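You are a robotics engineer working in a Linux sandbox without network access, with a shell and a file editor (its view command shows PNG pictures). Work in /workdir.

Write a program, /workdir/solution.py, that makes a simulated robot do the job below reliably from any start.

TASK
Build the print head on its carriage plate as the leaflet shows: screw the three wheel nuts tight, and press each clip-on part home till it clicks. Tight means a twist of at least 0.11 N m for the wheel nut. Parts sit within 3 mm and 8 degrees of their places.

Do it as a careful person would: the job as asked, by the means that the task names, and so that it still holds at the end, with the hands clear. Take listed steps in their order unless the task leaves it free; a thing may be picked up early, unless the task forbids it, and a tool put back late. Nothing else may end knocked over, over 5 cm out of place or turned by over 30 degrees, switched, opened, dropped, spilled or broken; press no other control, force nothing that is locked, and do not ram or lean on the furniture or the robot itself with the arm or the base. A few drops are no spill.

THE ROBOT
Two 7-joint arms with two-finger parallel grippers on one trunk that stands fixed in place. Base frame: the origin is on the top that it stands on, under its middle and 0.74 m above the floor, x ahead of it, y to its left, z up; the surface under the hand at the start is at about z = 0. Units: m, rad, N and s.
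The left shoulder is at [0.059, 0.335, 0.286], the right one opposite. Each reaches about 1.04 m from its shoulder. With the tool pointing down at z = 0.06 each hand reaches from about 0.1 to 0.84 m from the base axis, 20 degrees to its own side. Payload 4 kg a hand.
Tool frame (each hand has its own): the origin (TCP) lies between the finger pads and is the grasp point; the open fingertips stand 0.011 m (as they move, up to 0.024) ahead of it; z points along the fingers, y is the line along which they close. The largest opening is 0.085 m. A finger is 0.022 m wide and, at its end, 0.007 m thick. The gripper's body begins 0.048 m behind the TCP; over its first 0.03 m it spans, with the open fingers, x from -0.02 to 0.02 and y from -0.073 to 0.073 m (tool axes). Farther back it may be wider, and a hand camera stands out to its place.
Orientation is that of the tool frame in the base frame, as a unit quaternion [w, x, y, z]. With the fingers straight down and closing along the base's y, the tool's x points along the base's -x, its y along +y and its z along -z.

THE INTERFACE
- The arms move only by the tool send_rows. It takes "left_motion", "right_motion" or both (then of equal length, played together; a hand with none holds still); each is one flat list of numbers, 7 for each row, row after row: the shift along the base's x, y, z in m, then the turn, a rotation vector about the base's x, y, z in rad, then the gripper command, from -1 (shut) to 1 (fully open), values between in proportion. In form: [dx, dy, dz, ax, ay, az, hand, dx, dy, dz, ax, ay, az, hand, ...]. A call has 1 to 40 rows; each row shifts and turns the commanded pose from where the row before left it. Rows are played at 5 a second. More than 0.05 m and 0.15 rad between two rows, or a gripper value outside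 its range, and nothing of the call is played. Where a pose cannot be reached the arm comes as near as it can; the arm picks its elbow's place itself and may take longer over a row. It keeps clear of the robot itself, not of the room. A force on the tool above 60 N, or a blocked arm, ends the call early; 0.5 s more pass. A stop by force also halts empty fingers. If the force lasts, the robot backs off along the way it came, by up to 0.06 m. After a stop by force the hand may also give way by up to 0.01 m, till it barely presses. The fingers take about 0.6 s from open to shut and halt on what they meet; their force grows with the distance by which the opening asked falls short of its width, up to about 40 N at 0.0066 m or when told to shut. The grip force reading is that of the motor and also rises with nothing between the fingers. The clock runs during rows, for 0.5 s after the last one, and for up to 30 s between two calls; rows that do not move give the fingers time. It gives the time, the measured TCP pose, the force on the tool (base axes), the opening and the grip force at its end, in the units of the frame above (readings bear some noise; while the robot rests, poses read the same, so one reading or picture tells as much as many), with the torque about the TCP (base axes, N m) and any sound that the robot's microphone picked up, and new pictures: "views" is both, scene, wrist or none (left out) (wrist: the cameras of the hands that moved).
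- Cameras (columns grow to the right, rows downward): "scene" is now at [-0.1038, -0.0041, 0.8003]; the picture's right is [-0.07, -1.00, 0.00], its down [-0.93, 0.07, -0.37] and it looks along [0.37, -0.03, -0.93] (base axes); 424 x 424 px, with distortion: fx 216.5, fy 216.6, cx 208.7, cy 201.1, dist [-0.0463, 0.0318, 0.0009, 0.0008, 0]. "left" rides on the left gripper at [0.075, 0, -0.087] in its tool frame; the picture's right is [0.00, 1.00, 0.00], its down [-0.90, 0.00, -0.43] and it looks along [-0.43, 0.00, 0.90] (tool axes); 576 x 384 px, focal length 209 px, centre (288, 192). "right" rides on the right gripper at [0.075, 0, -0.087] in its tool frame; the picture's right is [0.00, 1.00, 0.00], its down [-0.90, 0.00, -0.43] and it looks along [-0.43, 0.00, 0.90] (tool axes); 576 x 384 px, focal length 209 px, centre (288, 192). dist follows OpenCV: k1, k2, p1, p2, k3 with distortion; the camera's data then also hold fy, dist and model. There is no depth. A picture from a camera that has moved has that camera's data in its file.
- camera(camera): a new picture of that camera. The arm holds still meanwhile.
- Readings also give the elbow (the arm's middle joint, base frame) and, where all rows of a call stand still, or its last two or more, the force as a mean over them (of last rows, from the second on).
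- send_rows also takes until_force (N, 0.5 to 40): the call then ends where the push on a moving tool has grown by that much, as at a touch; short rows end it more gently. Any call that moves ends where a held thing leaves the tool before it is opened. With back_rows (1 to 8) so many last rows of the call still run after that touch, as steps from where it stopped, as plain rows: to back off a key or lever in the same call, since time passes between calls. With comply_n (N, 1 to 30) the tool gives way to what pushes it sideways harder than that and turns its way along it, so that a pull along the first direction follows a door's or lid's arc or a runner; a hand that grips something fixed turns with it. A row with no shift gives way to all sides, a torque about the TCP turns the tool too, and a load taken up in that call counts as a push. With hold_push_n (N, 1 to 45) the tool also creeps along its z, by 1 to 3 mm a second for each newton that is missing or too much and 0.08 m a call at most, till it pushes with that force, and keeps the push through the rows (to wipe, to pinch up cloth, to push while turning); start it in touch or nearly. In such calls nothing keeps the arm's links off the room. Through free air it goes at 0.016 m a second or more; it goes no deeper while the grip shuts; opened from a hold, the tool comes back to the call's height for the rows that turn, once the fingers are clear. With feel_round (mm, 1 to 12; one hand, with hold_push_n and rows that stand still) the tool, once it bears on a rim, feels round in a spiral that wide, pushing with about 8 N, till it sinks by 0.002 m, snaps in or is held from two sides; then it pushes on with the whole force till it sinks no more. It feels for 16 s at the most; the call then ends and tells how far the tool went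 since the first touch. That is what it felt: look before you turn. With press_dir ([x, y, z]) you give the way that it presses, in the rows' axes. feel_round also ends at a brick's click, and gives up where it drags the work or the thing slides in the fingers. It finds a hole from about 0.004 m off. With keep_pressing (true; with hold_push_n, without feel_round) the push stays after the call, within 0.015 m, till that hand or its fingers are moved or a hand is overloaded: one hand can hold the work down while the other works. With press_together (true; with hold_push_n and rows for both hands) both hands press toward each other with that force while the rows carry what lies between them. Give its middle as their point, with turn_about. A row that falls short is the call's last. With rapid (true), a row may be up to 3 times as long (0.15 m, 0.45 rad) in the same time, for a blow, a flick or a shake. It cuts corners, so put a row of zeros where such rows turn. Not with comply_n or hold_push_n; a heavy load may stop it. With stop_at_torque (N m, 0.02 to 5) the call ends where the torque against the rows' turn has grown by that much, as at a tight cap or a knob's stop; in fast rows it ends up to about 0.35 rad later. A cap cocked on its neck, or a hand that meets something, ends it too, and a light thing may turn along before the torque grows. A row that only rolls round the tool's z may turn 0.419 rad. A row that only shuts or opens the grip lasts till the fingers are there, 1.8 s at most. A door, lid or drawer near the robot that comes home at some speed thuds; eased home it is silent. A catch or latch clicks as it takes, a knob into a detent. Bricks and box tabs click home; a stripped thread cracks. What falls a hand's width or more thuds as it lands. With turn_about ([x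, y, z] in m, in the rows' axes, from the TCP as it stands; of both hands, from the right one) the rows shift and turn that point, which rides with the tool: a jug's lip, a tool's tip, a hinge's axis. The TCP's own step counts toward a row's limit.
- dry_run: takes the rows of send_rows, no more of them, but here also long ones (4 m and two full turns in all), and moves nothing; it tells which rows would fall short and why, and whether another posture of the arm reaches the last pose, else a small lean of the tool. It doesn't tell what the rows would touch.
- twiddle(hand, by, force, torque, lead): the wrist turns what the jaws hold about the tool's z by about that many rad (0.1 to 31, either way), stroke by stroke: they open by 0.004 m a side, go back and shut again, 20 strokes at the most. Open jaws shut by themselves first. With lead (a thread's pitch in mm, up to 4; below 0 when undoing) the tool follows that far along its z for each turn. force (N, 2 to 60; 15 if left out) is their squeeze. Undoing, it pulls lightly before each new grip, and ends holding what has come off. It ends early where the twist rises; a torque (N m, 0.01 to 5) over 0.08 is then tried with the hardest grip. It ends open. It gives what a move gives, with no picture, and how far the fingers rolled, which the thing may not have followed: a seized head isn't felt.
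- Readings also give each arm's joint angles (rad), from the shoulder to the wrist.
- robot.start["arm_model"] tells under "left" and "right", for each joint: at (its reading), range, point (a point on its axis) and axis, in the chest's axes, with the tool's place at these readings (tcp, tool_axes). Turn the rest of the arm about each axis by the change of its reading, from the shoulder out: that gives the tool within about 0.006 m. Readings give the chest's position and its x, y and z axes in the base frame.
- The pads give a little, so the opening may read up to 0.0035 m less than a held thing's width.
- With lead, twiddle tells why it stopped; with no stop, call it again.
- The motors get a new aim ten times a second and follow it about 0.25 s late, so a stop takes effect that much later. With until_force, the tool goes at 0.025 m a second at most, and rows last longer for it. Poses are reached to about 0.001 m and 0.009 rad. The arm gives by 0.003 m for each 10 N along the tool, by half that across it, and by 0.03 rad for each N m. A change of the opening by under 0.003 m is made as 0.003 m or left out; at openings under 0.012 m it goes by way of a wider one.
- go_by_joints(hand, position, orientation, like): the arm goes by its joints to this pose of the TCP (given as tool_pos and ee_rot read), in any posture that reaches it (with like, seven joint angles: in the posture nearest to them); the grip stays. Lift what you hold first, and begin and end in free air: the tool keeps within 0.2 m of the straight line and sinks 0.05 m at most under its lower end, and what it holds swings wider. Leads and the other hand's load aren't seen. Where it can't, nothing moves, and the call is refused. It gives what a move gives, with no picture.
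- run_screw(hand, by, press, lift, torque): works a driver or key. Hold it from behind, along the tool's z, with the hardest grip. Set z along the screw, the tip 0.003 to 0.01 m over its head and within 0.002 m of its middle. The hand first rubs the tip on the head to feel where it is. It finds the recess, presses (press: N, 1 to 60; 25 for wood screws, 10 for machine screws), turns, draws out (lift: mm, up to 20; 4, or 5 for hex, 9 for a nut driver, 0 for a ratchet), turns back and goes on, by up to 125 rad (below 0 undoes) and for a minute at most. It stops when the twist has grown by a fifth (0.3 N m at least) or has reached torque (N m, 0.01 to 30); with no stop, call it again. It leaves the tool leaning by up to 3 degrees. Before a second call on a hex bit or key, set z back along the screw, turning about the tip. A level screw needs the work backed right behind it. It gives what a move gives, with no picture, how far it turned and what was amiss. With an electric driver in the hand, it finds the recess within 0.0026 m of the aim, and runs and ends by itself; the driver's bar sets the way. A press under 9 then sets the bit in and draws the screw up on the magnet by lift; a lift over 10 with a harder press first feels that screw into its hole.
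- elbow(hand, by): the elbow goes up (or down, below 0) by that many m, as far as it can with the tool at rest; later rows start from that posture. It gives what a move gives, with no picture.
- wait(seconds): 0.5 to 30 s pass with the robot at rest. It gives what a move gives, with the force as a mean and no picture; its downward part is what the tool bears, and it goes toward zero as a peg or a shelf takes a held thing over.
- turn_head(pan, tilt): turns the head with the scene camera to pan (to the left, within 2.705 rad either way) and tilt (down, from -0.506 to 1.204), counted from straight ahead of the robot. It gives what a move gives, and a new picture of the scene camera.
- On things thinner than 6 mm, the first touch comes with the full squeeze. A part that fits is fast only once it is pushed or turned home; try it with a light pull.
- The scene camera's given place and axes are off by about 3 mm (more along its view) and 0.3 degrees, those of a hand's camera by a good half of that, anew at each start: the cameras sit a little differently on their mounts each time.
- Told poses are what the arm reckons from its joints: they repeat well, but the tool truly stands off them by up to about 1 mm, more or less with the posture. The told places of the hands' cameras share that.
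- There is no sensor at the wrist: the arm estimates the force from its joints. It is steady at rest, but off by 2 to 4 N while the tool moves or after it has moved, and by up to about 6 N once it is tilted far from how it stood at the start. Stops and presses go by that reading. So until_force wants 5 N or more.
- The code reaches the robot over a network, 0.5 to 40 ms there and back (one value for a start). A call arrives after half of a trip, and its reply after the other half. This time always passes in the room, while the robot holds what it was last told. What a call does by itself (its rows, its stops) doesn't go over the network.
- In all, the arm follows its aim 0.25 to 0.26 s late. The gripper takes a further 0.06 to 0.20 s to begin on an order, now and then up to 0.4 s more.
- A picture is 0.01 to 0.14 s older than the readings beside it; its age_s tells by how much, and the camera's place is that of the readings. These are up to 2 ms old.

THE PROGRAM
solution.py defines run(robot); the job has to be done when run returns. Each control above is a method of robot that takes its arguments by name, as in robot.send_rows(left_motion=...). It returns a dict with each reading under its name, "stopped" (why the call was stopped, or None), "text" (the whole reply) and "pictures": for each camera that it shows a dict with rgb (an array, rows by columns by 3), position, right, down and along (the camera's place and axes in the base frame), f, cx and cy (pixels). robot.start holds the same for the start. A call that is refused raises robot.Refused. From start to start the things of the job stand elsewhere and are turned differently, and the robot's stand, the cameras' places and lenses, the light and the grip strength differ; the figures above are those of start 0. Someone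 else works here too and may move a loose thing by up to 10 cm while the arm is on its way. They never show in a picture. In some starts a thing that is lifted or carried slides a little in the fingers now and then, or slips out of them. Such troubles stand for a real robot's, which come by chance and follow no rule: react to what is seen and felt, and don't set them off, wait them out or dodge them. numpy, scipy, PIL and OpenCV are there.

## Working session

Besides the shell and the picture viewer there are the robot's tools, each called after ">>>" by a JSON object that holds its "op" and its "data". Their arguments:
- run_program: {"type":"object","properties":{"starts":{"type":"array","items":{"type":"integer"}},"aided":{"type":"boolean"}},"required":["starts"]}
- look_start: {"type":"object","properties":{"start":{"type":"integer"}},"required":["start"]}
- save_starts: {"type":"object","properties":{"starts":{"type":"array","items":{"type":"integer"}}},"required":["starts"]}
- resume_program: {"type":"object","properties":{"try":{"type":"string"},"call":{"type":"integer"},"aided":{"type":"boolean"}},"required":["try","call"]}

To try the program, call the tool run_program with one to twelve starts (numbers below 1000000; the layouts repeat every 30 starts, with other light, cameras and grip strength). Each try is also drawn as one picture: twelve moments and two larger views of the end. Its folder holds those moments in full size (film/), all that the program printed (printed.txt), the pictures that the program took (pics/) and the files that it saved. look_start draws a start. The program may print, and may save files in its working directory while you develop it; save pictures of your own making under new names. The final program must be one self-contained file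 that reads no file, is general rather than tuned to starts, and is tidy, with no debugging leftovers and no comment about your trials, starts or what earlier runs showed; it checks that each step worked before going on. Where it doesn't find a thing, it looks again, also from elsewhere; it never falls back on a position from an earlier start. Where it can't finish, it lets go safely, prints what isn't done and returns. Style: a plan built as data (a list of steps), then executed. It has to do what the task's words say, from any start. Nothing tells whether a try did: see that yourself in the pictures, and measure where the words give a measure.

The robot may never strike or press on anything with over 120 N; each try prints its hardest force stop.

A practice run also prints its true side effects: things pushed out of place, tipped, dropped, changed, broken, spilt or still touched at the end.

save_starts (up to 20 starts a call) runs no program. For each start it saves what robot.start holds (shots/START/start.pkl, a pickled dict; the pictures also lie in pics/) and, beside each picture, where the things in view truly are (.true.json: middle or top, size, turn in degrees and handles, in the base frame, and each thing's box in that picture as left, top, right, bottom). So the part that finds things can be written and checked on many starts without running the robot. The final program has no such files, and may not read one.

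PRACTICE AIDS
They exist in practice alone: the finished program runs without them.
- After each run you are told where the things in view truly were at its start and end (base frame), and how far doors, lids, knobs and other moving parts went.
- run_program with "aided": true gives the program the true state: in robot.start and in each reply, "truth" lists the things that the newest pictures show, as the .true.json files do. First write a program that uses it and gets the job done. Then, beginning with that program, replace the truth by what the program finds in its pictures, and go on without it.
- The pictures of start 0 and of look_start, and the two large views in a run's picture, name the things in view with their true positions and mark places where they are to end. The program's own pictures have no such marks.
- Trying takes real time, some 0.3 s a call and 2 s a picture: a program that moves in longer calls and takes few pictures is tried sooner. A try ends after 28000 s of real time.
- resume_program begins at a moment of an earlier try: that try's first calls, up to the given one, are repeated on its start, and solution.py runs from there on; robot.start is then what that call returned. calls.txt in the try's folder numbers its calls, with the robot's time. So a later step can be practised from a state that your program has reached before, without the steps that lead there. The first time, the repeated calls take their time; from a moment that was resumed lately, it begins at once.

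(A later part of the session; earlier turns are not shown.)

```bash
cd /workdir; cat > tab.py <<'E'
import json,glob,collections,pickle
by=collections.defaultdict(list)
for s in range(30):
    seen={}
    for c in ['scene','left','right']:
        try: t=json.load(open(f'shots/{s}/pics/000_{c}.true.json'))
        except: continue
        for th in t['things']:
            seen[(th['name'],tuple(th['centre']))]=th
    for k,th in seen.items(): by[k[0]].append((s,th))
for n,l in by.items():
    print('==',n,len(l))
    for s,th in l: print(s,th['centre'],th['size'],th['yaw'],th['tilt'],th['foot_top_z'],{k:v for k,v in th.items() if k not in('name','centre','size','yaw','tilt','foot_top_z','box')} or '')
E
sleep 20; python3 tab.py
```

```text
== wheel spacer 46
0 [0.258, 0.135, 0.014] [0.012, 0.012, 0.01] -90.0 0 [0.009, 0.019] 
1 [0.208, 0.24, 0.014] [0.012, 0.012, 0.01] -90.0 0 [0.009, 0.019] 
1 [0.176, 0.298, 0.014] [0.012, 0.012, 0.01] 26.0 0 [0.009, 0.019] 
3 [0.258, 0.135, 0.014] [0.012, 0.012, 0.01] -90.0 0 [0.009, 0.019] 
4 [0.315, -0.088, 0.014] [0.012, 0.012, 0.01] 57.0 0 [0.009, 0.019] 
4 [0.225, 0.219, 0.014] [0.012, 0.012, 0.01] -176.0 0 [0.009, 0.019] 
4 [0.269, 0.297, 0.014] [0.012, 0.012, 0.01] -17.0 0 [0.009, 0.019] 
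5 [0.245, 0.129, 0.014] [0.012, 0.012, 0.01] 169.0 0 [0.009, 0.019] 
5 [0.298, 0.13, 0.014] [0.012, 0.012, 0.01] 92.0 0 [0.009, 0.019] 
5 [0.262, 0.252, 0.014] [0.012, 0.012, 0.01] -77.0 0 [0.009, 0.019] 
6 [0.258, 0.135, 0.014] [0.012, 0.012, 0.01] -90.0 0 [0.009, 0.019] 
6 [0.243, 0.209, 0.014] [0.012, 0.012, 0.01] -18.0 0 [0.009, 0.019] 
8 [0.285, 0.196, 0.014] [0.012, 0.012, 0.01] 0.0 0 [0.009, 0.019] 
8 [0.314, 0.195, 0.014] [0.012, 0.012, 0.01] -60.0 0 [0.009, 0.019] 
9 [0.258, 0.035, 0.014] [0.012, 0.012, 0.01] -90.0 0 [0.009, 0.019] 
10 [0.258, 0.235, 0.014] [0.012, 0.012, 0.01] -90.0 0 [0.009, 0.019] 
10 [0.271, 0.449, 0.014] [0.012, 0.012, 0.01] 85.0 0 [0.009, 0.019] 
11 [0.258, 0.035, 0.014] [0.012, 0.012, 0.01] -90.0 0 [0.009, 0.019] 
11 [0.257, 0.105, 0.014] [0.012, 0.012, 0.01] -45.0 0 [0.009, 0.019] 
11 [0.227, 0.158, 0.014] [0.012, 0.012, 0.01] -16.0 0 [0.009, 0.019] 
14 [0.285, 0.157, 0.014] [0.012, 0.012, 0.01] 80.0 0 [0.009, 0.019] 
15 [0.205, 0.063, 0.014] [0.012, 0.012, 0.01] -173.0 0 [0.009, 0.019] 
16 [0.268, 0.273, 0.014] [0.012, 0.012, 0.01] 74.0 0 [0.009, 0.019] 
17 [0.177, 0.227, 0.014] [0.012, 0.012, 0.01] 100.0 0 [0.009, 0.019] 
17 [0.218, 0.314, 0.014] [0.012, 0.012, 0.01] 68.0 0 [0.009, 0.019] 
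18 [0.265, 0.255, 0.014] [0.012, 0.012, 0.01] 103.0 0 [0.009, 0.019] 
19 [0.258, 0.185, 0.014] [0.012, 0.012, 0.01] -90.0 0 [0.009, 0.019] 
19 [0.321, -0.038, 0.014] [0.012, 0.012, 0.01] 116.0 0 [0.009, 0.019] 
19 [0.258, 0.295, 0.014] [0.012, 0.012, 0.01] -90.0 0 [0.009, 0.019] 
21 [0.317, 0.09, 0.014] [0.012, 0.012, 0.01] 12.0 0 [0.009, 0.019] 
21 [0.23, 0.09, 0.014] [0.012, 0.012, 0.01] 105.0 0 [0.009, 0.019] 
21 [0.27, 0.279, 0.005] [0.012, 0.012, 0.01] 11.0 0 [0.0, 0.01] 
22 [0.243, 0.21, 0.014] [0.012, 0.012, 0.01] 149.0 0 [0.009, 0.019] 
23 [0.208, 0.235, 0.014] [0.012, 0.012, 0.01] -90.0 0 [0.009, 0.019] 
23 [0.227, 0.367, 0.014] [0.012, 0.012, 0.01] -10.0 0 [0.009, 0.019] 
24 [0.258, 0.219, 0.014] [0.012, 0.012, 0.01] -42.0 0 [0.009, 0.019] 
25 [0.268, 0.186, 0.014] [0.012, 0.012, 0.01] 165.0 0 [0.009, 0.019] 
25 [0.255, 0.311, 0.014] [0.012, 0.012, 0.01] 113.0 0 [0.009, 0.019] 
26 [0.27, 0.226, 0.014] [0.012, 0.012, 0.01] -40.0 0 [0.009, 0.019] 
27 [0.322, 0.149, 0.014] [0.012, 0.012, 0.01] -54.0 0 [0.009, 0.019] 
27 [0.187, 0.274, 0.006] [0.012, 0.012, 0.01] 91.0 90 [-0.002, 0.014] 
27 [0.222, 0.305, 0.014] [0.012, 0.012, 0.01] 86.0 0 [0.009, 0.019] 
28 [0.235, 0.162, 0.014] [0.012, 0.012, 0.01] 2.0 0 [0.009, 0.019] 
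28 [0.229, -0.147, 0.014] [0.012, 0.012, 0.01] -79.0 0 [0.009, 0.019] 
28 [0.216, 0.3, 0.014] [0.012, 0.012, 0.01] -173.0 0 [0.009, 0.019] 
29 [0.271, -0.092, 0.014] [0.012, 0.012, 0.01] 7.0 0 [0.009, 0.019] 
== carriage wheel 88
0 [0.249, 0.196, 0.014] [0.025, 0.023, 0.01] -36.0 0 [0.009, 0.019] 
0 [0.323, 0.205, 0.014] [0.025, 0.023, 0.01] -117.0 0 [0.009, 0.019] 
0 [0.364, 0.294, 0.014] [0.025, 0.023, 0.01] 140.0 0 [0.009, 0.019] 
1 [0.268, 0.185, 0.014] [0.025, 0.023, 0.01] -90.0 0 [0.009, 0.019] 
1 [0.268, 0.24, 0.014] [0.025, 0.023, 0.01] -90.0 0 [0.009, 0.019] 
1 [0.356, 0.377, 0.014] [0.025, 0.023, 0.01] 35.0 0 [0.009, 0.019] 
2 [0.305, 0.188, 0.014] [0.025, 0.023, 0.01] -162.0 0 [0.009, 0.019] 
2 [0.145, 0.207, 0.005] [0.025, 0.023, 0.01] 88.0 0 [0.0, 0.01] 
2 [0.358, 0.139, 0.014] [0.025, 0.023, 0.01] -81.0 0 [0.009, 0.019] 
3 [0.318, 0.135, 0.014] [0.025, 0.023, 0.01] -90.0 0 [0.009, 0.019] 
3 [0.318, 0.19, 0.014] [0.025, 0.023, 0.01] -90.0 0 [0.009, 0.019] 
3 [0.353, 0.237, 0.014] [0.025, 0.023, 0.01] -86.0 0 [0.009, 0.019] 
4 [0.155, 0.194, 0.005] [0.025, 0.023, 0.01] -76.0 0 [0.0, 0.01] 
4 [0.318, 0.19, 0.014] [0.025, 0.023, 0.01] -90.0 0 [0.009, 0.019] 
4 [0.372, 0.281, 0.014] [0.025, 0.023, 0.01] -55.0 0 [0.009, 0.019] 
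5 [0.122, 0.051, 0.005] [0.025, 0.023, 0.01] -117.0 0 [0.0, 0.01] 
5 [0.324, 0.066, 0.014] [0.025, 0.023, 0.01] 120.0 0 [0.009, 0.019] 
5 [0.455, 0.179, 0.014] [0.025, 0.023, 0.01] 150.0 0 [0.009, 0.019] 
6 [0.318, 0.203, 0.014] [0.025, 0.023, 0.01] 80.0 0 [0.009, 0.019] 
6 [0.114, 0.2, 0.005] [0.025, 0.023, 0.01] 144.0 0 [0.0, 0.01] 
6 [0.429, 0.324, 0.014] [0.025, 0.023, 0.01] 22.0 0 [0.009, 0.019] 
7 [0.318, 0.135, 0.014] [0.025, 0.023, 0.01] -90.0 0 [0.009, 0.019] 
7 [0.324, 0.208, 0.014] [0.025, 0.023, 0.01] 13.0 0 [0.009, 0.019] 
7 [0.302, 0.272, 0.014] [0.025, 0.023, 0.01] -46.0 0 [0.009, 0.019] 
8 [0.32, 0.145, 0.014] [0.025, 0.023, 0.01] 8.0 0 [0.009, 0.019] 
8 [0.074, 0.14, 0.005] [0.025, 0.023, 0.01] -10.0 0 [0.0, 0.01] 
8 [0.299, 0.346, 0.014] [0.025, 0.023, 0.01] -174.0 0 [0.009, 0.019] 
9 [0.318, 0.035, 0.014] [0.025, 0.023, 0.01] -90.0 0 [0.009, 0.019] 
9 [0.304, 0.105, 0.014] [0.025, 0.023, 0.01] 103.0 0 [0.009, 0.019] 
9 [0.334, 0.216, 0.014] [0.025, 0.023, 0.01] -41.0 0 [0.009, 0.019] 
10 [0.326, 0.243, 0.014] [0.025, 0.023, 0.01] -52.0 0 [0.009, 0.019] 
10 [0.318, 0.29, 0.014] [0.025, 0.023, 0.01] -90.0 0 [0.009, 0.019] 
10 [0.339, 0.363, 0.014] [0.025, 0.023, 0.01] -81.0 0 [0.009, 0.019] 
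11 [0.322, 0.017, 0.014] [0.025, 0.023, 0.01] 73.0 0 [0.009, 0.019] 
11 [0.318, 0.09, 0.014] [0.025, 0.023, 0.01] -90.0 0 [0.009, 0.019] 
11 [0.418, 0.225, 0.014] [0.025, 0.023, 0.01] -147.0 0 [0.009, 0.019] 
12 [0.268, 0.085, 0.014] [0.025, 0.023, 0.01] -90.0 0 [0.009, 0.019] 
12 [0.221, 0.15, 0.014] [0.025, 0.023, 0.01] -85.0 0 [0.009, 0.019] 
12 [0.332, 0.056, 0.014] [0.025, 0.023, 0.01] -74.0 0 [0.009, 0.019] 
13 [0.318, 0.135, 0.014] [0.025, 0.023, 0.01] -90.0 0 [0.009, 0.019] 
13 [0.318, 0.19, 0.014] [0.025, 0.023, 0.01] -90.0 0 [0.009, 0.019] 
13 [0.444, 0.318, 0.014] [0.025, 0.023, 0.01] -16.0 0 [0.009, 0.019] 
14 [0.318, 0.085, 0.014] [0.025, 0.023, 0.01] -90.0 0 [0.009, 0.019] 
14 [0.318, 0.14, 0.014] [0.025, 0.023, 0.01] -90.0 0 [0.009, 0.019] 
14 [0.422, 0.267, 0.014] [0.025, 0.023, 0.01] 18.0 0 [0.009, 0.019] 
15 [0.124, -0.24, 0.005] [0.025, 0.023, 0.01] -71.0 0 [0.0, 0.01] 
15 [0.268, 0.04, 0.014] [0.025, 0.023, 0.01] -90.0 0 [0.009, 0.019] 
15 [0.268, 0.095, 0.014] [0.025, 0.023, 0.01] -90.0 0 [0.009, 0.019] 
16 [0.277, 0.197, 0.014] [0.025, 0.023, 0.01] -4.0 0 [0.009, 0.019] 
16 [0.071, 0.233, 0.005] [0.025, 0.023, 0.01] 52.0 0 [0.0, 0.01] 
16 [0.39, 0.309, 0.014] [0.025, 0.023, 0.01] -24.0 0 [0.009, 0.019] 
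17 [0.268, 0.135, 0.014] [0.025, 0.023, 0.01] -90.0 0 [0.009, 0.019] 
17 [0.24, 0.196, 0.014] [0.025, 0.023, 0.01] -27.0 0 [0.009, 0.019] 
17 [0.4, 0.255, 0.014] [0.025, 0.023, 0.01] -99.0 0 [0.009, 0.019] 
18 [0.318, 0.135, 0.014] [0.025, 0.023, 0.01] -90.0 0 [0.009, 0.019] 
18 [0.302, 0.193, 0.014] [0.025, 0.023, 0.01] -79.0 0 [0.009, 0.019] 
18 [0.34, 0.268, 0.014] [0.025, 0.023, 0.01] -175.0 0 [0.009, 0.019] 
19 [0.299, 0.243, 0.014] [0.025, 0.023, 0.01] 44.0 0 [0.009, 0.019] 
19 [0.144, 0.301, 0.005] [0.025, 0.023, 0.01] -88.0 0 [0.0, 0.01] 
19 [0.356, 0.336, 0.014] [0.025, 0.023, 0.01] 38.0 0 [0.009, 0.019] 
20 [0.19, -0.103, 0.014] [0.025, 0.023, 0.01] -177.0 0 [0.009, 0.019] 
20 [0.276, 0.159, 0.014] [0.025, 0.023, 0.01] -115.0 0 [0.009, 0.019] 
20 [0.306, 0.342, 0.014] [0.025, 0.023, 0.01] 38.0 0 [0.009, 0.019] 
21 [0.318, 0.035, 0.014] [0.025, 0.023, 0.01] -90.0 0 [0.009, 0.019] 
21 [0.085, 0.073, 0.005] [0.025, 0.023, 0.01] -63.0 0 [0.0, 0.01] 
21 [0.365, 0.04, 0.014] [0.025, 0.023, 0.01] 108.0 0 [0.009, 0.019] 
22 [0.318, 0.135, 0.014] [0.025, 0.023, 0.01] -90.0 0 [0.009, 0.019] 
22 [0.318, 0.19, 0.014] [0.025, 0.023, 0.01] -90.0 0 [0.009, 0.019] 
22 [0.355, 0.24, 0.014] [0.025, 0.023, 0.01] -92.0 0 [0.009, 0.019] 
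23 [0.227, 0.301, 0.014] [0.025, 0.023, 0.01] -136.0 0 [0.009, 0.019] 
23 [0.268, 0.29, 0.014] [0.025, 0.023, 0.01] -90.0 0 [0.009, 0.019] 
23 [0.258, 0.429, 0.014] [0.025, 0.023, 0.01] -145.0 0 [0.009, 0.019] 
24 [0.318, 0.135, 0.014] [0.025, 0.023, 0.01] -90.0 0 [0.009, 0.019] 
24 [0.308, 0.222, 0.014] [0.025, 0.023, 0.01] 48.0 0 [0.009, 0.019] 
24 [0.354, 0.334, 0.014] [0.025, 0.023, 0.01] 101.0 0 [0.009, 0.019] 
25 [0.318, 0.135, 0.014] [0.025, 0.023, 0.01] -90.0 0 [0.009, 0.019] 
25 [0.081, 0.175, 0.005] [0.025, 0.023, 0.01] -174.0 0 [0.0, 0.01] 
25 [0.383, 0.287, 0.014] [0.025, 0.023, 0.01] -75.0 0 [0.009, 0.019] 
26 [0.318, 0.135, 0.014] [0.025, 0.023, 0.01] -90.0 0 [0.009, 0.019] 
26 [0.345, 0.38, 0.005] [0.025, 0.023, 0.01] 112.0 0 [0.0, 0.01] 
27 [0.271, 0.255, 0.014] [0.025, 0.023, 0.01] 59.0 0 [0.009, 0.019] 
27 [0.34, 0.363, 0.014] [0.025, 0.023, 0.01] 121.0 0 [0.009, 0.019] 
28 [0.144, 0.147, 0.005] [0.025, 0.023, 0.01] -64.0 0 [0.0, 0.01] 
28 [0.268, 0.14, 0.014] [0.025, 0.023, 0.01] -90.0 0 [0.009, 0.019] 
28 [0.407, 0.181, 0.014] [0.025, 0.023, 0.01] 115.0 0 [0.009, 0.019] 
29 [0.318, 0.135, 0.014] [0.025, 0.023, 0.01] -90.0 0 [0.009, 0.019] 
29 [0.076, 0.138, 0.005] [0.025, 0.023, 0.01] -112.0 0 [0.0, 0.01] 
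29 [0.378, 0.323, 0.014] [0.025, 0.023, 0.01] 78.0 0 [0.009, 0.019] 
== hot end 30
0 [0.245, -0.134, 0.02] [0.022, 0.062, 0.022] -21.0 0 [0.009, 0.031] 
1 [0.216, -0.145, 0.02] [0.022, 0.062, 0.022] -90.0 0 [0.009, 0.031] 
2 [0.196, -0.151, 0.011] [0.022, 0.062, 0.022] -177.0 0 [0.0, 0.022] 
3 [0.25, -0.201, 0.02] [0.022, 0.062, 0.022] 111.0 0 [0.009, 0.031] 
4 [0.163, -0.111, 0.011] [0.022, 0.062, 0.022] -87.0 0 [0.0, 0.022] 
5 [0.266, -0.295, 0.02] [0.022, 0.062, 0.022] -90.0 0 [0.009, 0.031] 
6 [0.266, -0.195, 0.02] [0.022, 0.062, 0.022] -90.0 0 [0.009, 0.031] 
7 [0.238, -0.178, 0.02] [0.022, 0.062, 0.022] 1.0 0 [0.009, 0.031] 
8 [0.076, -0.129, 0.011] [0.022, 0.062, 0.022] -178.0 0 [0.0, 0.022] 
9 [0.266, -0.295, 0.02] [0.022, 0.062, 0.022] -90.0 0 [0.009, 0.031] 
10 [0.134, -0.012, 0.011] [0.022, 0.062, 0.022] -158.0 0 [0.0, 0.022] 
11 [0.117, -0.224, 0.011] [0.022, 0.062, 0.022] -80.0 0 [0.0, 0.022] 
12 [0.118, -0.161, 0.011] [0.022, 0.062, 0.022] 65.0 0 [0.0, 0.022] 
13 [0.231, -0.188, 0.021] [0.022, 0.062, 0.022] 57.0 1 [0.009, 0.032] 
14 [0.238, -0.257, 0.02] [0.022, 0.062, 0.022] -133.0 0 [0.009, 0.031] 
15 [0.183, -0.337, 0.021] [0.022, 0.062, 0.022] 117.0 1 [0.009, 0.032] 
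16 [0.208, -0.156, 0.02] [0.022, 0.062, 0.022] 100.0 0 [0.009, 0.031] 
17 [0.056, -0.108, 0.011] [0.022, 0.062, 0.022] -172.0 0 [0.0, 0.022] 
18 [0.165, -0.109, 0.011] [0.022, 0.062, 0.022] -19.0 0 [0.0, 0.022] 
19 [0.139, -0.152, 0.011] [0.022, 0.062, 0.022] 49.0 0 [0.0, 0.022] 
20 [0.182, -0.176, 0.02] [0.022, 0.062, 0.022] -7.0 0 [0.009, 0.031] 
21 [0.156, -0.235, 0.011] [0.022, 0.062, 0.022] -174.0 0 [0.0, 0.022] 
22 [0.278, -0.202, 0.02] [0.022, 0.062, 0.022] 108.0 0 [0.009, 0.031] 
23 [0.216, -0.095, 0.02] [0.022, 0.062, 0.022] -90.0 0 [0.009, 0.031] 
24 [0.117, -0.197, 0.011] [0.022, 0.062, 0.022] 83.0 0 [0.0, 0.022] 
25 [0.27, -0.138, 0.02] [0.022, 0.062, 0.022] 9.0 0 [0.009, 0.031] 
26 [0.266, -0.177, 0.02] [0.022, 0.062, 0.022] -97.0 0 [0.009, 0.031] 
27 [0.257, -0.096, 0.02] [0.022, 0.062, 0.022] -120.0 0 [0.009, 0.031] 
28 [0.147, -0.261, 0.011] [0.022, 0.062, 0.022] -180.0 0 [0.0, 0.022] 
29 [0.192, -0.204, 0.017] [0.022, 0.062, 0.022] -147.0 19 [-0.002, 0.035] 
== wheel nut 89
0 [0.344, -0.146, 0.016] [0.021, 0.021, 0.014] -38.0 0 [0.009, 0.023] 
0 [0.429, 0.254, 0.016] [0.021, 0.021, 0.014] 101.0 0 [0.009, 0.023] 
0 [0.402, 0.339, 0.016] [0.021, 0.021, 0.014] -25.0 0 [0.009, 0.023] 
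1 [0.253, 0.306, 0.016] [0.021, 0.021, 0.014] 166.0 0 [0.009, 0.023] 
1 [0.316, 0.327, 0.016] [0.021, 0.021, 0.014] -65.0 0 [0.009, 0.023] 
1 [0.323, 0.162, 0.016] [0.021, 0.021, 0.014] -87.0 0 [0.009, 0.023] 
2 [0.433, 0.32, 0.016] [0.021, 0.021, 0.014] 143.0 0 [0.009, 0.023] 
2 [0.363, 0.319, 0.016] [0.021, 0.021, 0.014] -1.0 0 [0.009, 0.023] 
2 [0.369, 0.185, 0.016] [0.021, 0.021, 0.014] -112.0 0 [0.009, 0.023] 
3 [0.299, 0.351, 0.016] [0.021, 0.021, 0.014] -146.0 0 [0.009, 0.023] 
3 [0.327, 0.3, 0.016] [0.021, 0.021, 0.014] -13.0 0 [0.009, 0.023] 
3 [0.429, 0.277, 0.016] [0.021, 0.021, 0.014] -24.0 0 [0.009, 0.023] 
4 [0.342, 0.15, 0.016] [0.021, 0.021, 0.014] 103.0 0 [0.009, 0.023] 
4 [0.368, 0.224, 0.016] [0.021, 0.021, 0.014] 6.0 0 [0.009, 0.023] 
4 [0.376, 0.333, 0.016] [0.021, 0.021, 0.014] 28.0 0 [0.009, 0.023] 
5 [0.376, 0.044, 0.016] [0.021, 0.021, 0.014] 38.0 0 [0.009, 0.023] 
5 [0.402, 0.147, 0.016] [0.021, 0.021, 0.014] 172.0 0 [0.009, 0.023] 
5 [0.413, 0.212, 0.016] [0.021, 0.021, 0.014] 108.0 0 [0.009, 0.023] 
6 [0.307, 0.342, 0.016] [0.021, 0.021, 0.014] 7.0 0 [0.009, 0.023] 
6 [0.35, 0.337, 0.016] [0.021, 0.021, 0.014] 162.0 0 [0.009, 0.023] 
6 [0.434, 0.272, 0.016] [0.021, 0.021, 0.014] -151.0 0 [0.009, 0.023] 
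7 [0.403, 0.317, 0.016] [0.021, 0.021, 0.014] -151.0 0 [0.009, 0.023] 
7 [0.373, 0.146, 0.016] [0.021, 0.021, 0.014] -94.0 0 [0.009, 0.023] 
7 [0.352, 0.386, 0.01] [0.021, 0.021, 0.014] -165.0 90 [-0.004, 0.023] 
8 [0.284, 0.286, 0.016] [0.021, 0.021, 0.014] 7.0 0 [0.009, 0.023] 
8 [0.417, 0.3, 0.016] [0.021, 0.021, 0.014] 52.0 0 [0.009, 0.023] 
8 [0.425, 0.232, 0.016] [0.021, 0.021, 0.014] 100.0 0 [0.009, 0.023] 
9 [0.388, 0.229, 0.016] [0.021, 0.021, 0.014] -162.0 0 [0.009, 0.023] 
9 [0.29, 0.16, 0.016] [0.021, 0.021, 0.014] -65.0 0 [0.009, 0.023] 
9 [0.392, 0.182, 0.016] [0.021, 0.021, 0.014] -110.0 0 [0.009, 0.023] 
10 [0.388, 0.351, 0.016] [0.021, 0.021, 0.014] -56.0 0 [0.009, 0.023] 
10 [0.447, 0.414, 0.016] [0.021, 0.021, 0.014] -44.0 0 [0.009, 0.023] 
10 [0.387, 0.28, 0.016] [0.021, 0.021, 0.014] -49.0 0 [0.009, 0.023] 
11 [0.319, 0.234, 0.016] [0.021, 0.021, 0.014] -9.0 0 [0.009, 0.023] 
11 [0.401, 0.17, 0.016] [0.021, 0.021, 0.014] 103.0 0 [0.009, 0.023] 
11 [0.307, 0.137, 0.016] [0.021, 0.021, 0.014] -46.0 0 [0.009, 0.023] 
12 [0.274, 0.303, 0.016] [0.021, 0.021, 0.014] -159.0 0 [0.009, 0.023] 
12 [0.32, 0.282, 0.016] [0.021, 0.021, 0.014] 17.0 0 [0.009, 0.023] 
12 [0.334, 0.177, 0.016] [0.021, 0.021, 0.014] 54.0 0 [0.009, 0.023] 
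13 [0.374, 0.292, 0.016] [0.021, 0.021, 0.014] -167.0 0 [0.009, 0.023] 
13 [0.459, 0.264, 0.016] [0.021, 0.021, 0.014] -63.0 0 [0.009, 0.023] 
13 [0.314, 0.347, 0.016] [0.021, 0.021, 0.014] -139.0 0 [0.009, 0.023] 
14 [0.349, 0.29, 0.016] [0.021, 0.021, 0.014] -115.0 0 [0.009, 0.023] 
14 [0.367, 0.195, 0.016] [0.021, 0.021, 0.014] 72.0 0 [0.009, 0.023] 
14 [0.508, 0.208, 0.01] [0.021, 0.021, 0.014] 102.0 90 [-0.004, 0.023] 
15 [0.27, 0.159, 0.016] [0.021, 0.021, 0.014] -176.0 0 [0.009, 0.023] 
15 [0.413, 0.099, 0.016] [0.021, 0.021, 0.014] -166.0 0 [0.009, 0.023] 
15 [0.312, 0.02, 0.016] [0.021, 0.021, 0.014] -98.0 0 [0.009, 0.023] 
16 [0.314, 0.154, 0.016] [0.021, 0.021, 0.014] 1.0 0 [0.009, 0.023] 
16 [0.303, 0.255, 0.016] [0.021, 0.021, 0.014] 80.0 0 [0.009, 0.023] 
17 [0.337, 0.195, 0.016] [0.021, 0.021, 0.014] 147.0 0 [0.009, 0.023] 
< truncated lines 220-274 >
... 
16 [0.12, -0.154, 0.016] [0.036, 0.057, 0.032] 66.0 0 [0.0, 0.032] 
17 [0.197, -0.13, 0.025] [0.036, 0.057, 0.032] -74.0 0 [0.009, 0.041] 
18 [0.269, -0.13, 0.025] [0.036, 0.057, 0.032] -90.0 0 [0.009, 0.041] 
19 [0.246, -0.124, 0.025] [0.036, 0.057, 0.032] 170.0 0 [0.009, 0.041] 
20 [0.059, -0.116, 0.016] [0.036, 0.057, 0.032] -91.0 0 [0.0, 0.032] 
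21 [0.269, -0.23, 0.025] [0.036, 0.057, 0.032] -90.0 0 [0.009, 0.041] 
22 [0.269, -0.13, 0.025] [0.036, 0.057, 0.032] -90.0 0 [0.009, 0.041] 
23 [0.219, -0.03, 0.025] [0.036, 0.057, 0.032] -90.0 0 [0.009, 0.041] 
24 [0.13, -0.125, 0.016] [0.036, 0.057, 0.032] -73.0 0 [0.0, 0.032] 
25 [0.1, -0.211, 0.016] [0.036, 0.057, 0.032] -133.0 0 [0.0, 0.032] 
26 [0.274, -0.108, 0.025] [0.036, 0.057, 0.032] -92.0 0 [0.009, 0.041] 
27 [0.132, -0.08, 0.016] [0.036, 0.057, 0.032] 146.0 0 [0.0, 0.032] 
28 [0.087, -0.187, 0.016] [0.036, 0.057, 0.032] -153.0 0 [0.0, 0.032] 
29 [0.269, -0.13, 0.025] [0.036, 0.057, 0.032] -90.0 0 [0.009, 0.041] 
== hot end clamp 23
0 [0.229, -0.315, 0.015] [0.034, 0.011, 0.011] 87.0 0 [0.009, 0.02] 
1 [0.066, -0.224, 0.006] [0.034, 0.011, 0.011] 140.0 0 [0.0, 0.011] 
2 [0.162, -0.305, 0.006] [0.034, 0.011, 0.011] 4.0 0 [0.0, 0.011] 
3 [0.244, -0.301, 0.015] [0.034, 0.011, 0.011] 104.0 0 [0.009, 0.02] 
4 [0.258, -0.265, 0.015] [0.034, 0.011, 0.011] -80.0 0 [0.009, 0.02] 
6 [0.179, -0.327, 0.006] [0.034, 0.011, 0.011] 121.0 0 [0.0, 0.011] 
7 [0.187, -0.279, 0.006] [0.034, 0.011, 0.011] 56.0 0 [0.0, 0.011] 
8 [0.151, -0.287, 0.006] [0.034, 0.011, 0.011] 112.0 0 [0.0, 0.011] 
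10 [0.272, -0.214, 0.015] [0.034, 0.011, 0.011] 39.0 0 [0.009, 0.02] 
13 [0.24, -0.32, 0.015] [0.034, 0.011, 0.011] 132.0 0 [0.009, 0.02] 
14 [0.194, -0.322, 0.006] [0.034, 0.011, 0.011] -107.0 0 [0.0, 0.011] 
16 [0.202, -0.275, 0.015] [0.034, 0.011, 0.011] 101.0 0 [0.009, 0.02] 
17 [0.087, -0.255, 0.006] [0.034, 0.011, 0.011] -94.0 0 [0.0, 0.011] 
19 [0.182, -0.311, 0.006] [0.034, 0.011, 0.011] -89.0 0 [0.0, 0.011] 
20 [0.177, -0.331, 0.015] [0.034, 0.011, 0.011] -77.0 0 [0.009, 0.02] 
22 [0.233, -0.321, 0.015] [0.034, 0.011, 0.011] -112.0 0 [0.009, 0.02] 
23 [0.208, -0.165, 0.015] [0.034, 0.011, 0.011] -80.0 0 [0.009, 0.02] 
24 [0.193, -0.284, 0.006] [0.034, 0.011, 0.011] -100.0 0 [0.0, 0.011] 
25 [0.244, -0.325, 0.015] [0.034, 0.011, 0.011] 153.0 0 [0.009, 0.02] 
26 [0.268, -0.311, 0.015] [0.034, 0.011, 0.011] -180.0 0 [0.009, 0.02] 
27 [0.247, -0.255, 0.015] [0.034, 0.011, 0.011] 34.0 0 [0.009, 0.02] 
28 [0.187, -0.379, 0.015] [0.034, 0.011, 0.011] 41.0 0 [0.009, 0.02] 
29 [0.133, -0.275, 0.006] [0.034, 0.011, 0.011] 1.0 0 [0.0, 0.011] 
== fan shroud 30
0 [0.298, -0.362, 0.023] [0.036, 0.036, 0.038] 103.0 16 [0.0, 0.046] 
1 [0.298, -0.095, 0.028] [0.036, 0.036, 0.038] -39.0 0 [0.009, 0.047] 
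2 [0.368, -0.135, 0.028] [0.036, 0.036, 0.038] -90.0 0 [0.009, 0.047] 
3 [0.32, -0.346, 0.023] [0.036, 0.036, 0.038] 90.0 16 [0.0, 0.046] 
4 [0.35, -0.351, 0.023] [0.036, 0.036, 0.038] 77.0 16 [0.0, 0.046] 
5 [0.368, -0.219, 0.028] [0.036, 0.036, 0.038] 176.0 0 [0.009, 0.047] 
6 [0.368, -0.135, 0.028] [0.036, 0.036, 0.038] -90.0 0 [0.009, 0.047] 
7 [0.368, -0.135, 0.028] [0.036, 0.036, 0.038] -90.0 0 [0.009, 0.047] 
8 [0.439, -0.24, 0.028] [0.036, 0.036, 0.038] -70.0 0 [0.009, 0.047] 
9 [0.368, -0.235, 0.028] [0.036, 0.036, 0.038] -90.0 0 [0.009, 0.047] 
10 [0.398, -0.146, 0.028] [0.036, 0.036, 0.038] -76.0 0 [0.009, 0.047] 
11 [0.294, -0.293, 0.028] [0.036, 0.036, 0.038] -123.0 0 [0.009, 0.047] 
12 [0.336, -0.271, 0.028] [0.036, 0.036, 0.038] 6.0 0 [0.009, 0.047] 
13 [0.364, -0.104, 0.028] [0.036, 0.036, 0.038] 39.0 0 [0.009, 0.047] 
14 [0.384, -0.221, 0.028] [0.036, 0.036, 0.038] -121.0 0 [0.009, 0.047] 
15 [0.437, -0.427, 0.023] [0.036, 0.036, 0.038] 173.0 16 [0.0, 0.046] 
16 [0.289, -0.238, 0.028] [0.036, 0.036, 0.038] 146.0 0 [0.009, 0.047] 
17 [0.307, -0.114, 0.028] [0.036, 0.036, 0.038] -23.0 0 [0.009, 0.047] 
18 [0.289, -0.196, 0.028] [0.036, 0.036, 0.038] -21.0 0 [0.009, 0.047] 
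19 [0.403, -0.274, 0.028] [0.036, 0.036, 0.038] -156.0 0 [0.009, 0.047] 
20 [0.263, -0.315, 0.028] [0.036, 0.036, 0.038] 53.0 0 [0.009, 0.047] 
21 [0.333, -0.222, 0.028] [0.036, 0.036, 0.038] -73.0 0 [0.009, 0.047] 
22 [0.35, -0.137, 0.028] [0.036, 0.036, 0.038] 43.0 0 [0.009, 0.047] 
23 [0.314, -0.257, 0.023] [0.036, 0.036, 0.038] 106.0 16 [0.0, 0.046] 
24 [0.305, -0.145, 0.028] [0.036, 0.036, 0.038] 43.0 0 [0.009, 0.047] 
25 [0.368, -0.135, 0.028] [0.036, 0.036, 0.038] -90.0 0 [0.009, 0.047] 
26 [0.458, -0.221, 0.028] [0.036, 0.036, 0.038] -11.0 0 [0.009, 0.047] 
27 [0.348, -0.119, 0.028] [0.036, 0.036, 0.038] -40.0 0 [0.009, 0.047] 
28 [0.318, -0.185, 0.028] [0.036, 0.036, 0.038] -90.0 0 [0.009, 0.047] 
29 [0.383, -0.116, 0.028] [0.036, 0.036, 0.038] 139.0 0 [0.009, 0.047] 
== hot end fan 30
0 [0.357, 0.128, 0.014] [0.03, 0.03, 0.01] 159.0 0 [0.009, 0.019] 
1 [0.318, -0.155, 0.014] [0.03, 0.03, 0.01] -100.0 0 [0.009, 0.019] 
2 [0.457, -0.304, 0.014] [0.03, 0.03, 0.01] 105.0 0 [0.009, 0.019] 
3 [0.355, -0.219, 0.014] [0.03, 0.03, 0.01] 130.0 0 [0.009, 0.019] 
4 [0.441, -0.221, 0.014] [0.03, 0.03, 0.01] -141.0 0 [0.009, 0.019] 
5 [0.368, -0.305, 0.014] [0.03, 0.03, 0.01] -100.0 0 [0.009, 0.019] 
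6 [0.304, -0.328, 0.014] [0.03, 0.03, 0.01] -67.0 0 [0.009, 0.019] 
7 [0.371, -0.185, 0.014] [0.03, 0.03, 0.01] -83.0 0 [0.009, 0.019] 
8 [0.375, -0.313, 0.014] [0.03, 0.03, 0.01] 58.0 0 [0.009, 0.019] 
9 [0.293, -0.359, 0.014] [0.03, 0.03, 0.01] 72.0 0 [0.009, 0.019] 
10 [0.463, -0.123, 0.014] [0.03, 0.03, 0.01] 81.0 0 [0.009, 0.019] 
11 [0.408, -0.417, 0.014] [0.03, 0.03, 0.01] -42.0 0 [0.009, 0.019] 
12 [0.336, -0.345, 0.014] [0.03, 0.03, 0.01] -83.0 0 [0.009, 0.019] 
13 [0.427, -0.222, 0.014] [0.03, 0.03, 0.01] -149.0 0 [0.009, 0.019] 
14 [0.408, -0.377, 0.014] [0.03, 0.03, 0.01] -38.0 0 [0.009, 0.019] 
15 [0.345, -0.379, 0.014] [0.03, 0.03, 0.01] 42.0 0 [0.009, 0.019] 
16 [0.286, -0.058, 0.014] [0.03, 0.03, 0.01] 176.0 0 [0.009, 0.019] 
17 [0.281, -0.182, 0.014] [0.03, 0.03, 0.01] 153.0 0 [0.009, 0.019] 
18 [0.347, -0.216, 0.014] [0.03, 0.03, 0.01] -142.0 0 [0.009, 0.019] 
19 [0.331, -0.123, 0.014] [0.03, 0.03, 0.01] 93.0 0 [0.009, 0.019] 
20 [0.312, -0.106, 0.014] [0.03, 0.03, 0.01] -53.0 0 [0.009, 0.019] 
21 [0.351, -0.3, 0.014] [0.03, 0.03, 0.01] 75.0 0 [0.009, 0.019] 
22 [0.358, -0.205, 0.014] [0.03, 0.03, 0.01] 117.0 0 [0.009, 0.019] 
23 [0.33, -0.197, 0.014] [0.03, 0.03, 0.01] 159.0 0 [0.009, 0.019] 
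24 [0.384, -0.124, 0.014] [0.03, 0.03, 0.01] 148.0 0 [0.009, 0.019] 
25 [0.336, -0.195, 0.014] [0.03, 0.03, 0.01] 27.0 0 [0.009, 0.019] 
26 [0.446, -0.287, 0.014] [0.03, 0.03, 0.01] 89.0 0 [0.009, 0.019] 
27 [0.318, -0.184, 0.014] [0.03, 0.03, 0.01] 86.0 0 [0.009, 0.019] 
28 [0.239, -0.377, 0.014] [0.03, 0.03, 0.01] -7.0 0 [0.009, 0.019] 
29 [0.326, -0.181, 0.014] [0.03, 0.03, 0.01] 178.0 0 [0.009, 0.019] 
== fan guard 30
0 [0.328, -0.275, 0.014] [0.036, 0.036, 0.009] -82.0 0 [0.009, 0.018] 
1 [0.276, -0.247, 0.014] [0.036, 0.036, 0.009] -103.0 0 [0.009, 0.018] 
2 [0.326, -0.315, 0.014] [0.036, 0.036, 0.009] 5.0 0 [0.009, 0.018] 
3 [0.299, -0.286, 0.014] [0.036, 0.036, 0.009] 162.0 0 [0.009, 0.018] 
4 [0.328, -0.275, 0.014] [0.036, 0.036, 0.009] -82.0 0 [0.009, 0.018] 
5 [0.311, -0.416, 0.014] [0.036, 0.036, 0.009] 150.0 0 [0.009, 0.018] 
6 [0.355, -0.232, 0.014] [0.036, 0.036, 0.009] 53.0 0 [0.009, 0.018] 
7 [0.3, -0.328, 0.014] [0.036, 0.036, 0.009] 80.0 0 [0.009, 0.018] 
8 [0.305, -0.24, 0.014] [0.036, 0.036, 0.009] -135.0 0 [0.009, 0.018] 
9 [0.458, -0.334, 0.014] [0.036, 0.036, 0.009] 118.0 0 [0.009, 0.018] 
10 [0.281, -0.091, 0.014] [0.036, 0.036, 0.009] 157.0 0 [0.009, 0.018] 
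11 [0.328, -0.375, 0.014] [0.036, 0.036, 0.009] -82.0 0 [0.009, 0.018] 
12 [0.278, -0.325, 0.014] [0.036, 0.036, 0.009] -82.0 0 [0.009, 0.018] 
13 [0.328, -0.296, 0.014] [0.036, 0.036, 0.009] -14.0 0 [0.009, 0.018] 
14 [0.317, -0.293, 0.014] [0.036, 0.036, 0.009] -30.0 0 [0.009, 0.018] 
15 [0.263, -0.449, 0.014] [0.036, 0.036, 0.009] -44.0 0 [0.009, 0.018] 
16 [0.23, -0.078, 0.014] [0.036, 0.036, 0.009] 71.0 0 [0.009, 0.018] 
17 [0.23, -0.206, 0.014] [0.036, 0.036, 0.009] -1.0 0 [0.009, 0.018] 
18 [0.353, -0.293, 0.014] [0.036, 0.036, 0.009] 50.0 0 [0.009, 0.018] 
19 [0.321, -0.277, 0.014] [0.036, 0.036, 0.009] 15.0 0 [0.009, 0.018] 
20 [0.243, -0.235, 0.014] [0.036, 0.036, 0.009] -98.0 0 [0.009, 0.018] 
21 [0.298, -0.387, 0.014] [0.036, 0.036, 0.009] 161.0 0 [0.009, 0.018] 
22 [0.31, -0.286, 0.014] [0.036, 0.036, 0.009] 176.0 0 [0.009, 0.018] 
23 [0.257, -0.162, 0.014] [0.036, 0.036, 0.009] 8.0 0 [0.009, 0.018] 
24 [0.321, -0.259, 0.014] [0.036, 0.036, 0.009] 6.0 0 [0.009, 0.018] 
25 [0.362, -0.279, 0.014] [0.036, 0.036, 0.009] 167.0 0 [0.009, 0.018] 
26 [0.328, -0.275, 0.014] [0.036, 0.036, 0.009] -82.0 0 [0.009, 0.018] 
27 [0.318, -0.249, 0.014] [0.036, 0.036, 0.009] -136.0 0 [0.009, 0.018] 
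28 [0.295, -0.336, 0.014] [0.036, 0.036, 0.009] 91.0 0 [0.009, 0.018] 
29 [0.31, -0.321, 0.014] [0.036, 0.036, 0.009] 130.0 0 [0.009, 0.018] 
== bed probe 30
0 [0.39, 0.201, 0.017] [0.014, 0.046, 0.015] 46.0 0 [0.009, 0.024] 
1 [0.235, 0.383, 0.017] [0.014, 0.046, 0.015] -15.0 0 [0.009, 0.024] 
2 [0.302, 0.317, 0.017] [0.014, 0.046, 0.015] -73.0 0 [0.009, 0.024] 
3 [0.384, 0.34, 0.017] [0.014, 0.046, 0.015] -53.0 0 [0.009, 0.024] 
4 [0.449, 0.241, 0.017] [0.014, 0.046, 0.015] 170.0 0 [0.009, 0.024] 
5 [0.319, 0.187, 0.017] [0.014, 0.046, 0.015] -20.0 0 [0.009, 0.024] 
6 [0.38, 0.171, 0.017] [0.014, 0.046, 0.015] -44.0 0 [0.009, 0.024] 
7 [0.44, 0.253, 0.017] [0.014, 0.046, 0.015] -43.0 0 [0.009, 0.024] 
8 [0.361, 0.299, 0.017] [0.014, 0.046, 0.015] -96.0 0 [0.009, 0.024] 
9 [0.449, 0.211, 0.017] [0.014, 0.046, 0.015] 179.0 0 [0.009, 0.024] 
10 [0.466, 0.34, 0.017] [0.014, 0.046, 0.015] 8.0 0 [0.009, 0.024] 
11 [0.449, 0.165, 0.017] [0.014, 0.046, 0.015] 91.0 0 [0.009, 0.024] 
12 [0.374, 0.209, 0.017] [0.014, 0.046, 0.015] -9.0 0 [0.009, 0.024] 
13 [0.306, 0.238, 0.017] [0.014, 0.046, 0.015] -57.0 0 [0.009, 0.024] 
14 [0.279, 0.201, 0.017] [0.014, 0.046, 0.015] 179.0 0 [0.009, 0.024] 
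15 [0.318, 0.169, 0.017] [0.014, 0.046, 0.015] -47.0 0 [0.009, 0.024] 
16 [0.313, 0.373, 0.017] [0.014, 0.046, 0.015] -75.0 0 [0.009, 0.024] 
17 [0.331, 0.346, 0.017] [0.014, 0.046, 0.015] -98.0 0 [0.009, 0.024] 
18 [0.285, 0.335, 0.017] [0.014, 0.046, 0.015] 60.0 0 [0.009, 0.024] 
19 [0.299, 0.445, 0.007] [0.014, 0.046, 0.015] 110.0 90 [0.0, 0.014] 
20 [0.263, 0.309, 0.017] [0.014, 0.046, 0.015] 165.0 0 [0.009, 0.024] 
21 [0.279, 0.2, 0.017] [0.014, 0.046, 0.015] -90.0 0 [0.009, 0.024] 
22 [0.374, 0.296, 0.017] [0.014, 0.046, 0.015] -54.0 0 [0.009, 0.024] 
23 [0.307, 0.222, 0.017] [0.014, 0.046, 0.015] -19.0 0 [0.009, 0.024] 
24 [0.411, 0.317, 0.017] [0.014, 0.046, 0.015] 65.0 0 [0.009, 0.024] 
25 [0.447, 0.3, 0.017] [0.014, 0.046, 0.015] 108.0 0 [0.009, 0.024] 
26 [0.438, 0.281, 0.017] [0.014, 0.046, 0.015] 24.0 0 [0.009, 0.024] 
27 [0.317, 0.305, 0.017] [0.014, 0.046, 0.015] -53.0 0 [0.009, 0.024] 
28 [0.287, 0.278, 0.017] [0.014, 0.046, 0.015] 128.0 0 [0.009, 0.024] 
29 [0.438, 0.263, 0.017] [0.014, 0.046, 0.015] 110.0 0 [0.009, 0.024] 
== part blower 27
0 [0.451, -0.278, 0.016] [0.039, 0.047, 0.013] -41.0 0 [0.009, 0.022] 
1 [0.348, -0.254, 0.016] [0.039, 0.047, 0.013] 150.0 0 [0.009, 0.022] 
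2 [0.383, -0.293, 0.016] [0.039, 0.047, 0.013] -5.0 0 [0.009, 0.022] 
3 [0.414, -0.318, 0.016] [0.039, 0.047, 0.013] -143.0 0 [0.009, 0.022] 
5 [0.436, -0.345, 0.016] [0.039, 0.047, 0.013] -12.0 0 [0.009, 0.022] 
6 [0.454, -0.275, 0.016] [0.039, 0.047, 0.013] -24.0 0 [0.009, 0.022] 
7 [0.392, -0.268, 0.016] [0.039, 0.047, 0.013] 147.0 0 [0.009, 0.022] 
8 [0.445, -0.305, 0.016] [0.039, 0.047, 0.013] 162.0 0 [0.009, 0.022] 
9 [0.449, -0.399, 0.016] [0.039, 0.047, 0.013] -64.0 0 [0.009, 0.022] 
10 [0.416, -0.212, 0.016] [0.039, 0.047, 0.013] 174.0 0 [0.009, 0.022] 
11 [0.428, -0.357, 0.016] [0.039, 0.047, 0.013] 8.0 0 [0.009, 0.022] 
12 [0.395, -0.328, 0.016] [0.039, 0.047, 0.013] 164.0 0 [0.009, 0.022] 
13 [0.455, -0.282, 0.016] [0.039, 0.047, 0.013] -111.0 0 [0.009, 0.022] 
14 [0.311, -0.184, 0.016] [0.039, 0.047, 0.013] -49.0 0 [0.009, 0.022] 
15 [0.334, -0.46, 0.016] [0.039, 0.047, 0.013] -14.0 0 [0.009, 0.022] 
16 [0.355, -0.225, 0.016] [0.039, 0.047, 0.013] -90.0 0 [0.009, 0.022] 
17 [0.344, -0.297, 0.016] [0.039, 0.047, 0.013] 35.0 0 [0.009, 0.022] 
18 [0.425, -0.311, 0.016] [0.039, 0.047, 0.013] -144.0 0 [0.009, 0.022] 
20 [0.404, -0.289, 0.016] [0.039, 0.047, 0.013] -123.0 0 [0.009, 0.022] 
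21 [0.4, -0.372, 0.016] [0.039, 0.047, 0.013] 145.0 0 [0.009, 0.022] 
22 [0.376, -0.272, 0.016] [0.039, 0.047, 0.013] -164.0 0 [0.009, 0.022] 
23 [0.403, -0.129, 0.016] [0.039, 0.047, 0.013] 16.0 0 [0.009, 0.022] 
24 [0.404, -0.275, 0.016] [0.039, 0.047, 0.013] -90.0 0 [0.009, 0.022] 
25 [0.438, -0.324, 0.016] [0.039, 0.047, 0.013] 176.0 0 [0.009, 0.022] 
26 [0.382, -0.302, 0.016] [0.039, 0.047, 0.013] 5.0 0 [0.009, 0.022] 
27 [0.397, -0.199, 0.016] [0.039, 0.047, 0.013] -61.0 0 [0.009, 0.022] 
29 [0.454, -0.303, 0.016] [0.039, 0.047, 0.013] -158.0 0 [0.009, 0.022] 
== belt grip 26
0 [0.431, -0.159, 0.017] [0.018, 0.015, 0.015] -114.0 0 [0.009, 0.024] 
2 [0.436, -0.066, 0.017] [0.018, 0.015, 0.015] 47.0 0 [0.009, 0.024] 
2 [0.465, 0.159, 0.017] [0.018, 0.015, 0.015] 103.0 0 [0.009, 0.024] 
3 [0.467, 0.156, 0.017] [0.018, 0.015, 0.015] 115.0 0 [0.009, 0.024] 
7 [0.466, 0.131, 0.017] [0.018, 0.015, 0.015] -84.0 0 [0.009, 0.024] 
7 [0.429, -0.088, 0.017] [0.018, 0.015, 0.015] -164.0 0 [0.009, 0.024] 
9 [0.425, 0.102, 0.017] [0.018, 0.015, 0.015] 65.0 0 [0.009, 0.024] 
9 [0.472, 0.035, 0.017] [0.018, 0.015, 0.015] 93.0 0 [0.009, 0.024] 
12 [0.41, -0.16, 0.017] [0.018, 0.015, 0.015] 158.0 0 [0.009, 0.024] 
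12 [0.372, -0.129, 0.017] [0.018, 0.015, 0.015] -19.0 0 [0.009, 0.024] 
13 [0.424, 0.088, 0.017] [0.018, 0.015, 0.015] -70.0 0 [0.009, 0.024] 
13 [0.461, 0.015, 0.017] [0.018, 0.015, 0.015] 147.0 0 [0.009, 0.024] 
14 [0.448, -0.086, 0.017] [0.018, 0.015, 0.015] 122.0 0 [0.009, 0.024] 
15 [0.449, -0.05, 0.008] [0.018, 0.015, 0.015] -83.0 0 [0.0, 0.015] 
15 [0.346, 0.05, 0.017] [0.018, 0.015, 0.015] -175.0 0 [0.009, 0.024] 
16 [0.386, 0.077, 0.017] [0.018, 0.015, 0.015] 172.0 0 [0.009, 0.024] 
16 [0.371, 0.219, 0.017] [0.018, 0.015, 0.015] -160.0 0 [0.009, 0.024] 
18 [0.47, -0.178, 0.017] [0.018, 0.015, 0.015] 36.0 0 [0.009, 0.024] 
18 [0.457, -0.081, 0.017] [0.018, 0.015, 0.015] -13.0 0 [0.009, 0.024] 
20 [0.449, 0.086, 0.008] [0.018, 0.015, 0.015] 104.0 0 [0.0, 0.015] 
20 [0.363, 0.146, 0.017] [0.018, 0.015, 0.015] 110.0 0 [0.009, 0.024] 
22 [0.421, 0.025, 0.017] [0.018, 0.015, 0.015] 13.0 0 [0.009, 0.024] 
24 [0.452, 0.155, 0.017] [0.018, 0.015, 0.015] -68.0 0 [0.009, 0.024] 
26 [0.471, 0.04, 0.017] [0.018, 0.015, 0.015] -77.0 0 [0.009, 0.024] 
26 [0.457, 0.095, 0.017] [0.018, 0.015, 0.015] -33.0 0 [0.009, 0.024] 
29 [0.421, -0.008, 0.017] [0.018, 0.015, 0.015] 120.0 0 [0.009, 0.024] 
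== print head leaflet 1
12 [0.57, -0.052, 0.133] [0.42, 0.193, 0.265] -90.0 0 [0.0, 0.265] 
```

```bash
cd /workdir; python3 tab.py | grep '==' ; python3 tab.py | awk '/==/{n=$0} !/==/{ if ($9!="0") print n, $0}'; cat > geo.py <<'E'
import numpy as np, pickle, json, cv2
def ray(c,u,v):
    d=np.array(c['along'])+np.array(c['right'])*(u-c['cx'])/c['f']+np.array(c['down'])*(v-c['cy'])/c['f']
    return np.array(c['position']),d/np.linalg.norm(d)
def tri(rays):
    A=np.zeros((3,3));b=np.zeros(3)
    for p,d in rays:
        M=np.eye(3)-np.outer(d,d);A+=M;b+=M@p
    return np.linalg.solve(A,b)
E
python3 -c "
from geo import *
s=pickle.load(open('shots/0/start.pkl','rb'))['pictures']
L,R=s['left'],s['right']
print(tri([ray(L,104,177),ray(R,279,175)]),tri([ray(L,304,176),ray(R,458,174)]),tri([ray(L,31,337),ray(R,276,326)]))
im=np.hstack([cv2.resize(x['rgb'],None,fx=1.5,fy=1.5,interpolation=cv2.INTER_CUBIC) for x in (L,R)])
cv2.imwrite('v.png',im[::-1,::-1,::-1])
"
```

```text
== wheel spacer 46
== carriage wheel 88
== hot end 30
== wheel nut 89
== hot end saddle 30
== hot end clamp 23
== fan shroud 30
== hot end fan 30
== fan guard 30
== bed probe 30
== part blower 27
== belt grip 26
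== print head leaflet 1
== wheel spacer 46 27 [0.187, 0.274, 0.006] [0.012, 0.012, 0.01] 91.0 90 [-0.002, 0.014] 
== hot end 30 13 [0.231, -0.188, 0.021] [0.022, 0.062, 0.022] 57.0 1 [0.009, 0.032] 
== hot end 30 15 [0.183, -0.337, 0.021] [0.022, 0.062, 0.022] 117.0 1 [0.009, 0.032] 
== hot end 30 29 [0.192, -0.204, 0.017] [0.022, 0.062, 0.022] -147.0 19 [-0.002, 0.035] 
== wheel nut 89 7 [0.352, 0.386, 0.01] [0.021, 0.021, 0.014] -165.0 90 [-0.004, 0.023] 
== wheel nut 89 14 [0.508, 0.208, 0.01] [0.021, 0.021, 0.014] 102.0 90 [-0.004, 0.023] 
== wheel nut 89 25 [0.509, 0.23, 0.01] [0.021, 0.021, 0.014] -89.0 90 [-0.004, 0.023] 
== fan shroud 30 0 [0.298, -0.362, 0.023] [0.036, 0.036, 0.038] 103.0 16 [0.0, 0.046] 
== fan shroud 30 3 [0.32, -0.346, 0.023] [0.036, 0.036, 0.038] 90.0 16 [0.0, 0.046] 
== fan shroud 30 4 [0.35, -0.351, 0.023] [0.036, 0.036, 0.038] 77.0 16 [0.0, 0.046] 
== fan shroud 30 15 [0.437, -0.427, 0.023] [0.036, 0.036, 0.038] 173.0 16 [0.0, 0.046] 
== fan shroud 30 23 [0.314, -0.257, 0.023] [0.036, 0.036, 0.038] 106.0 16 [0.0, 0.046] 
== bed probe 30 19 [0.299, 0.445, 0.007] [0.014, 0.046, 0.015] 110.0 90 [0.0, 0.014] 
[ 0.5081521  -0.20460445  0.04000403] [0.51958833 0.21610919 0.00258089] [ 0.67886964 -0.20406011  0.25890473]
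```

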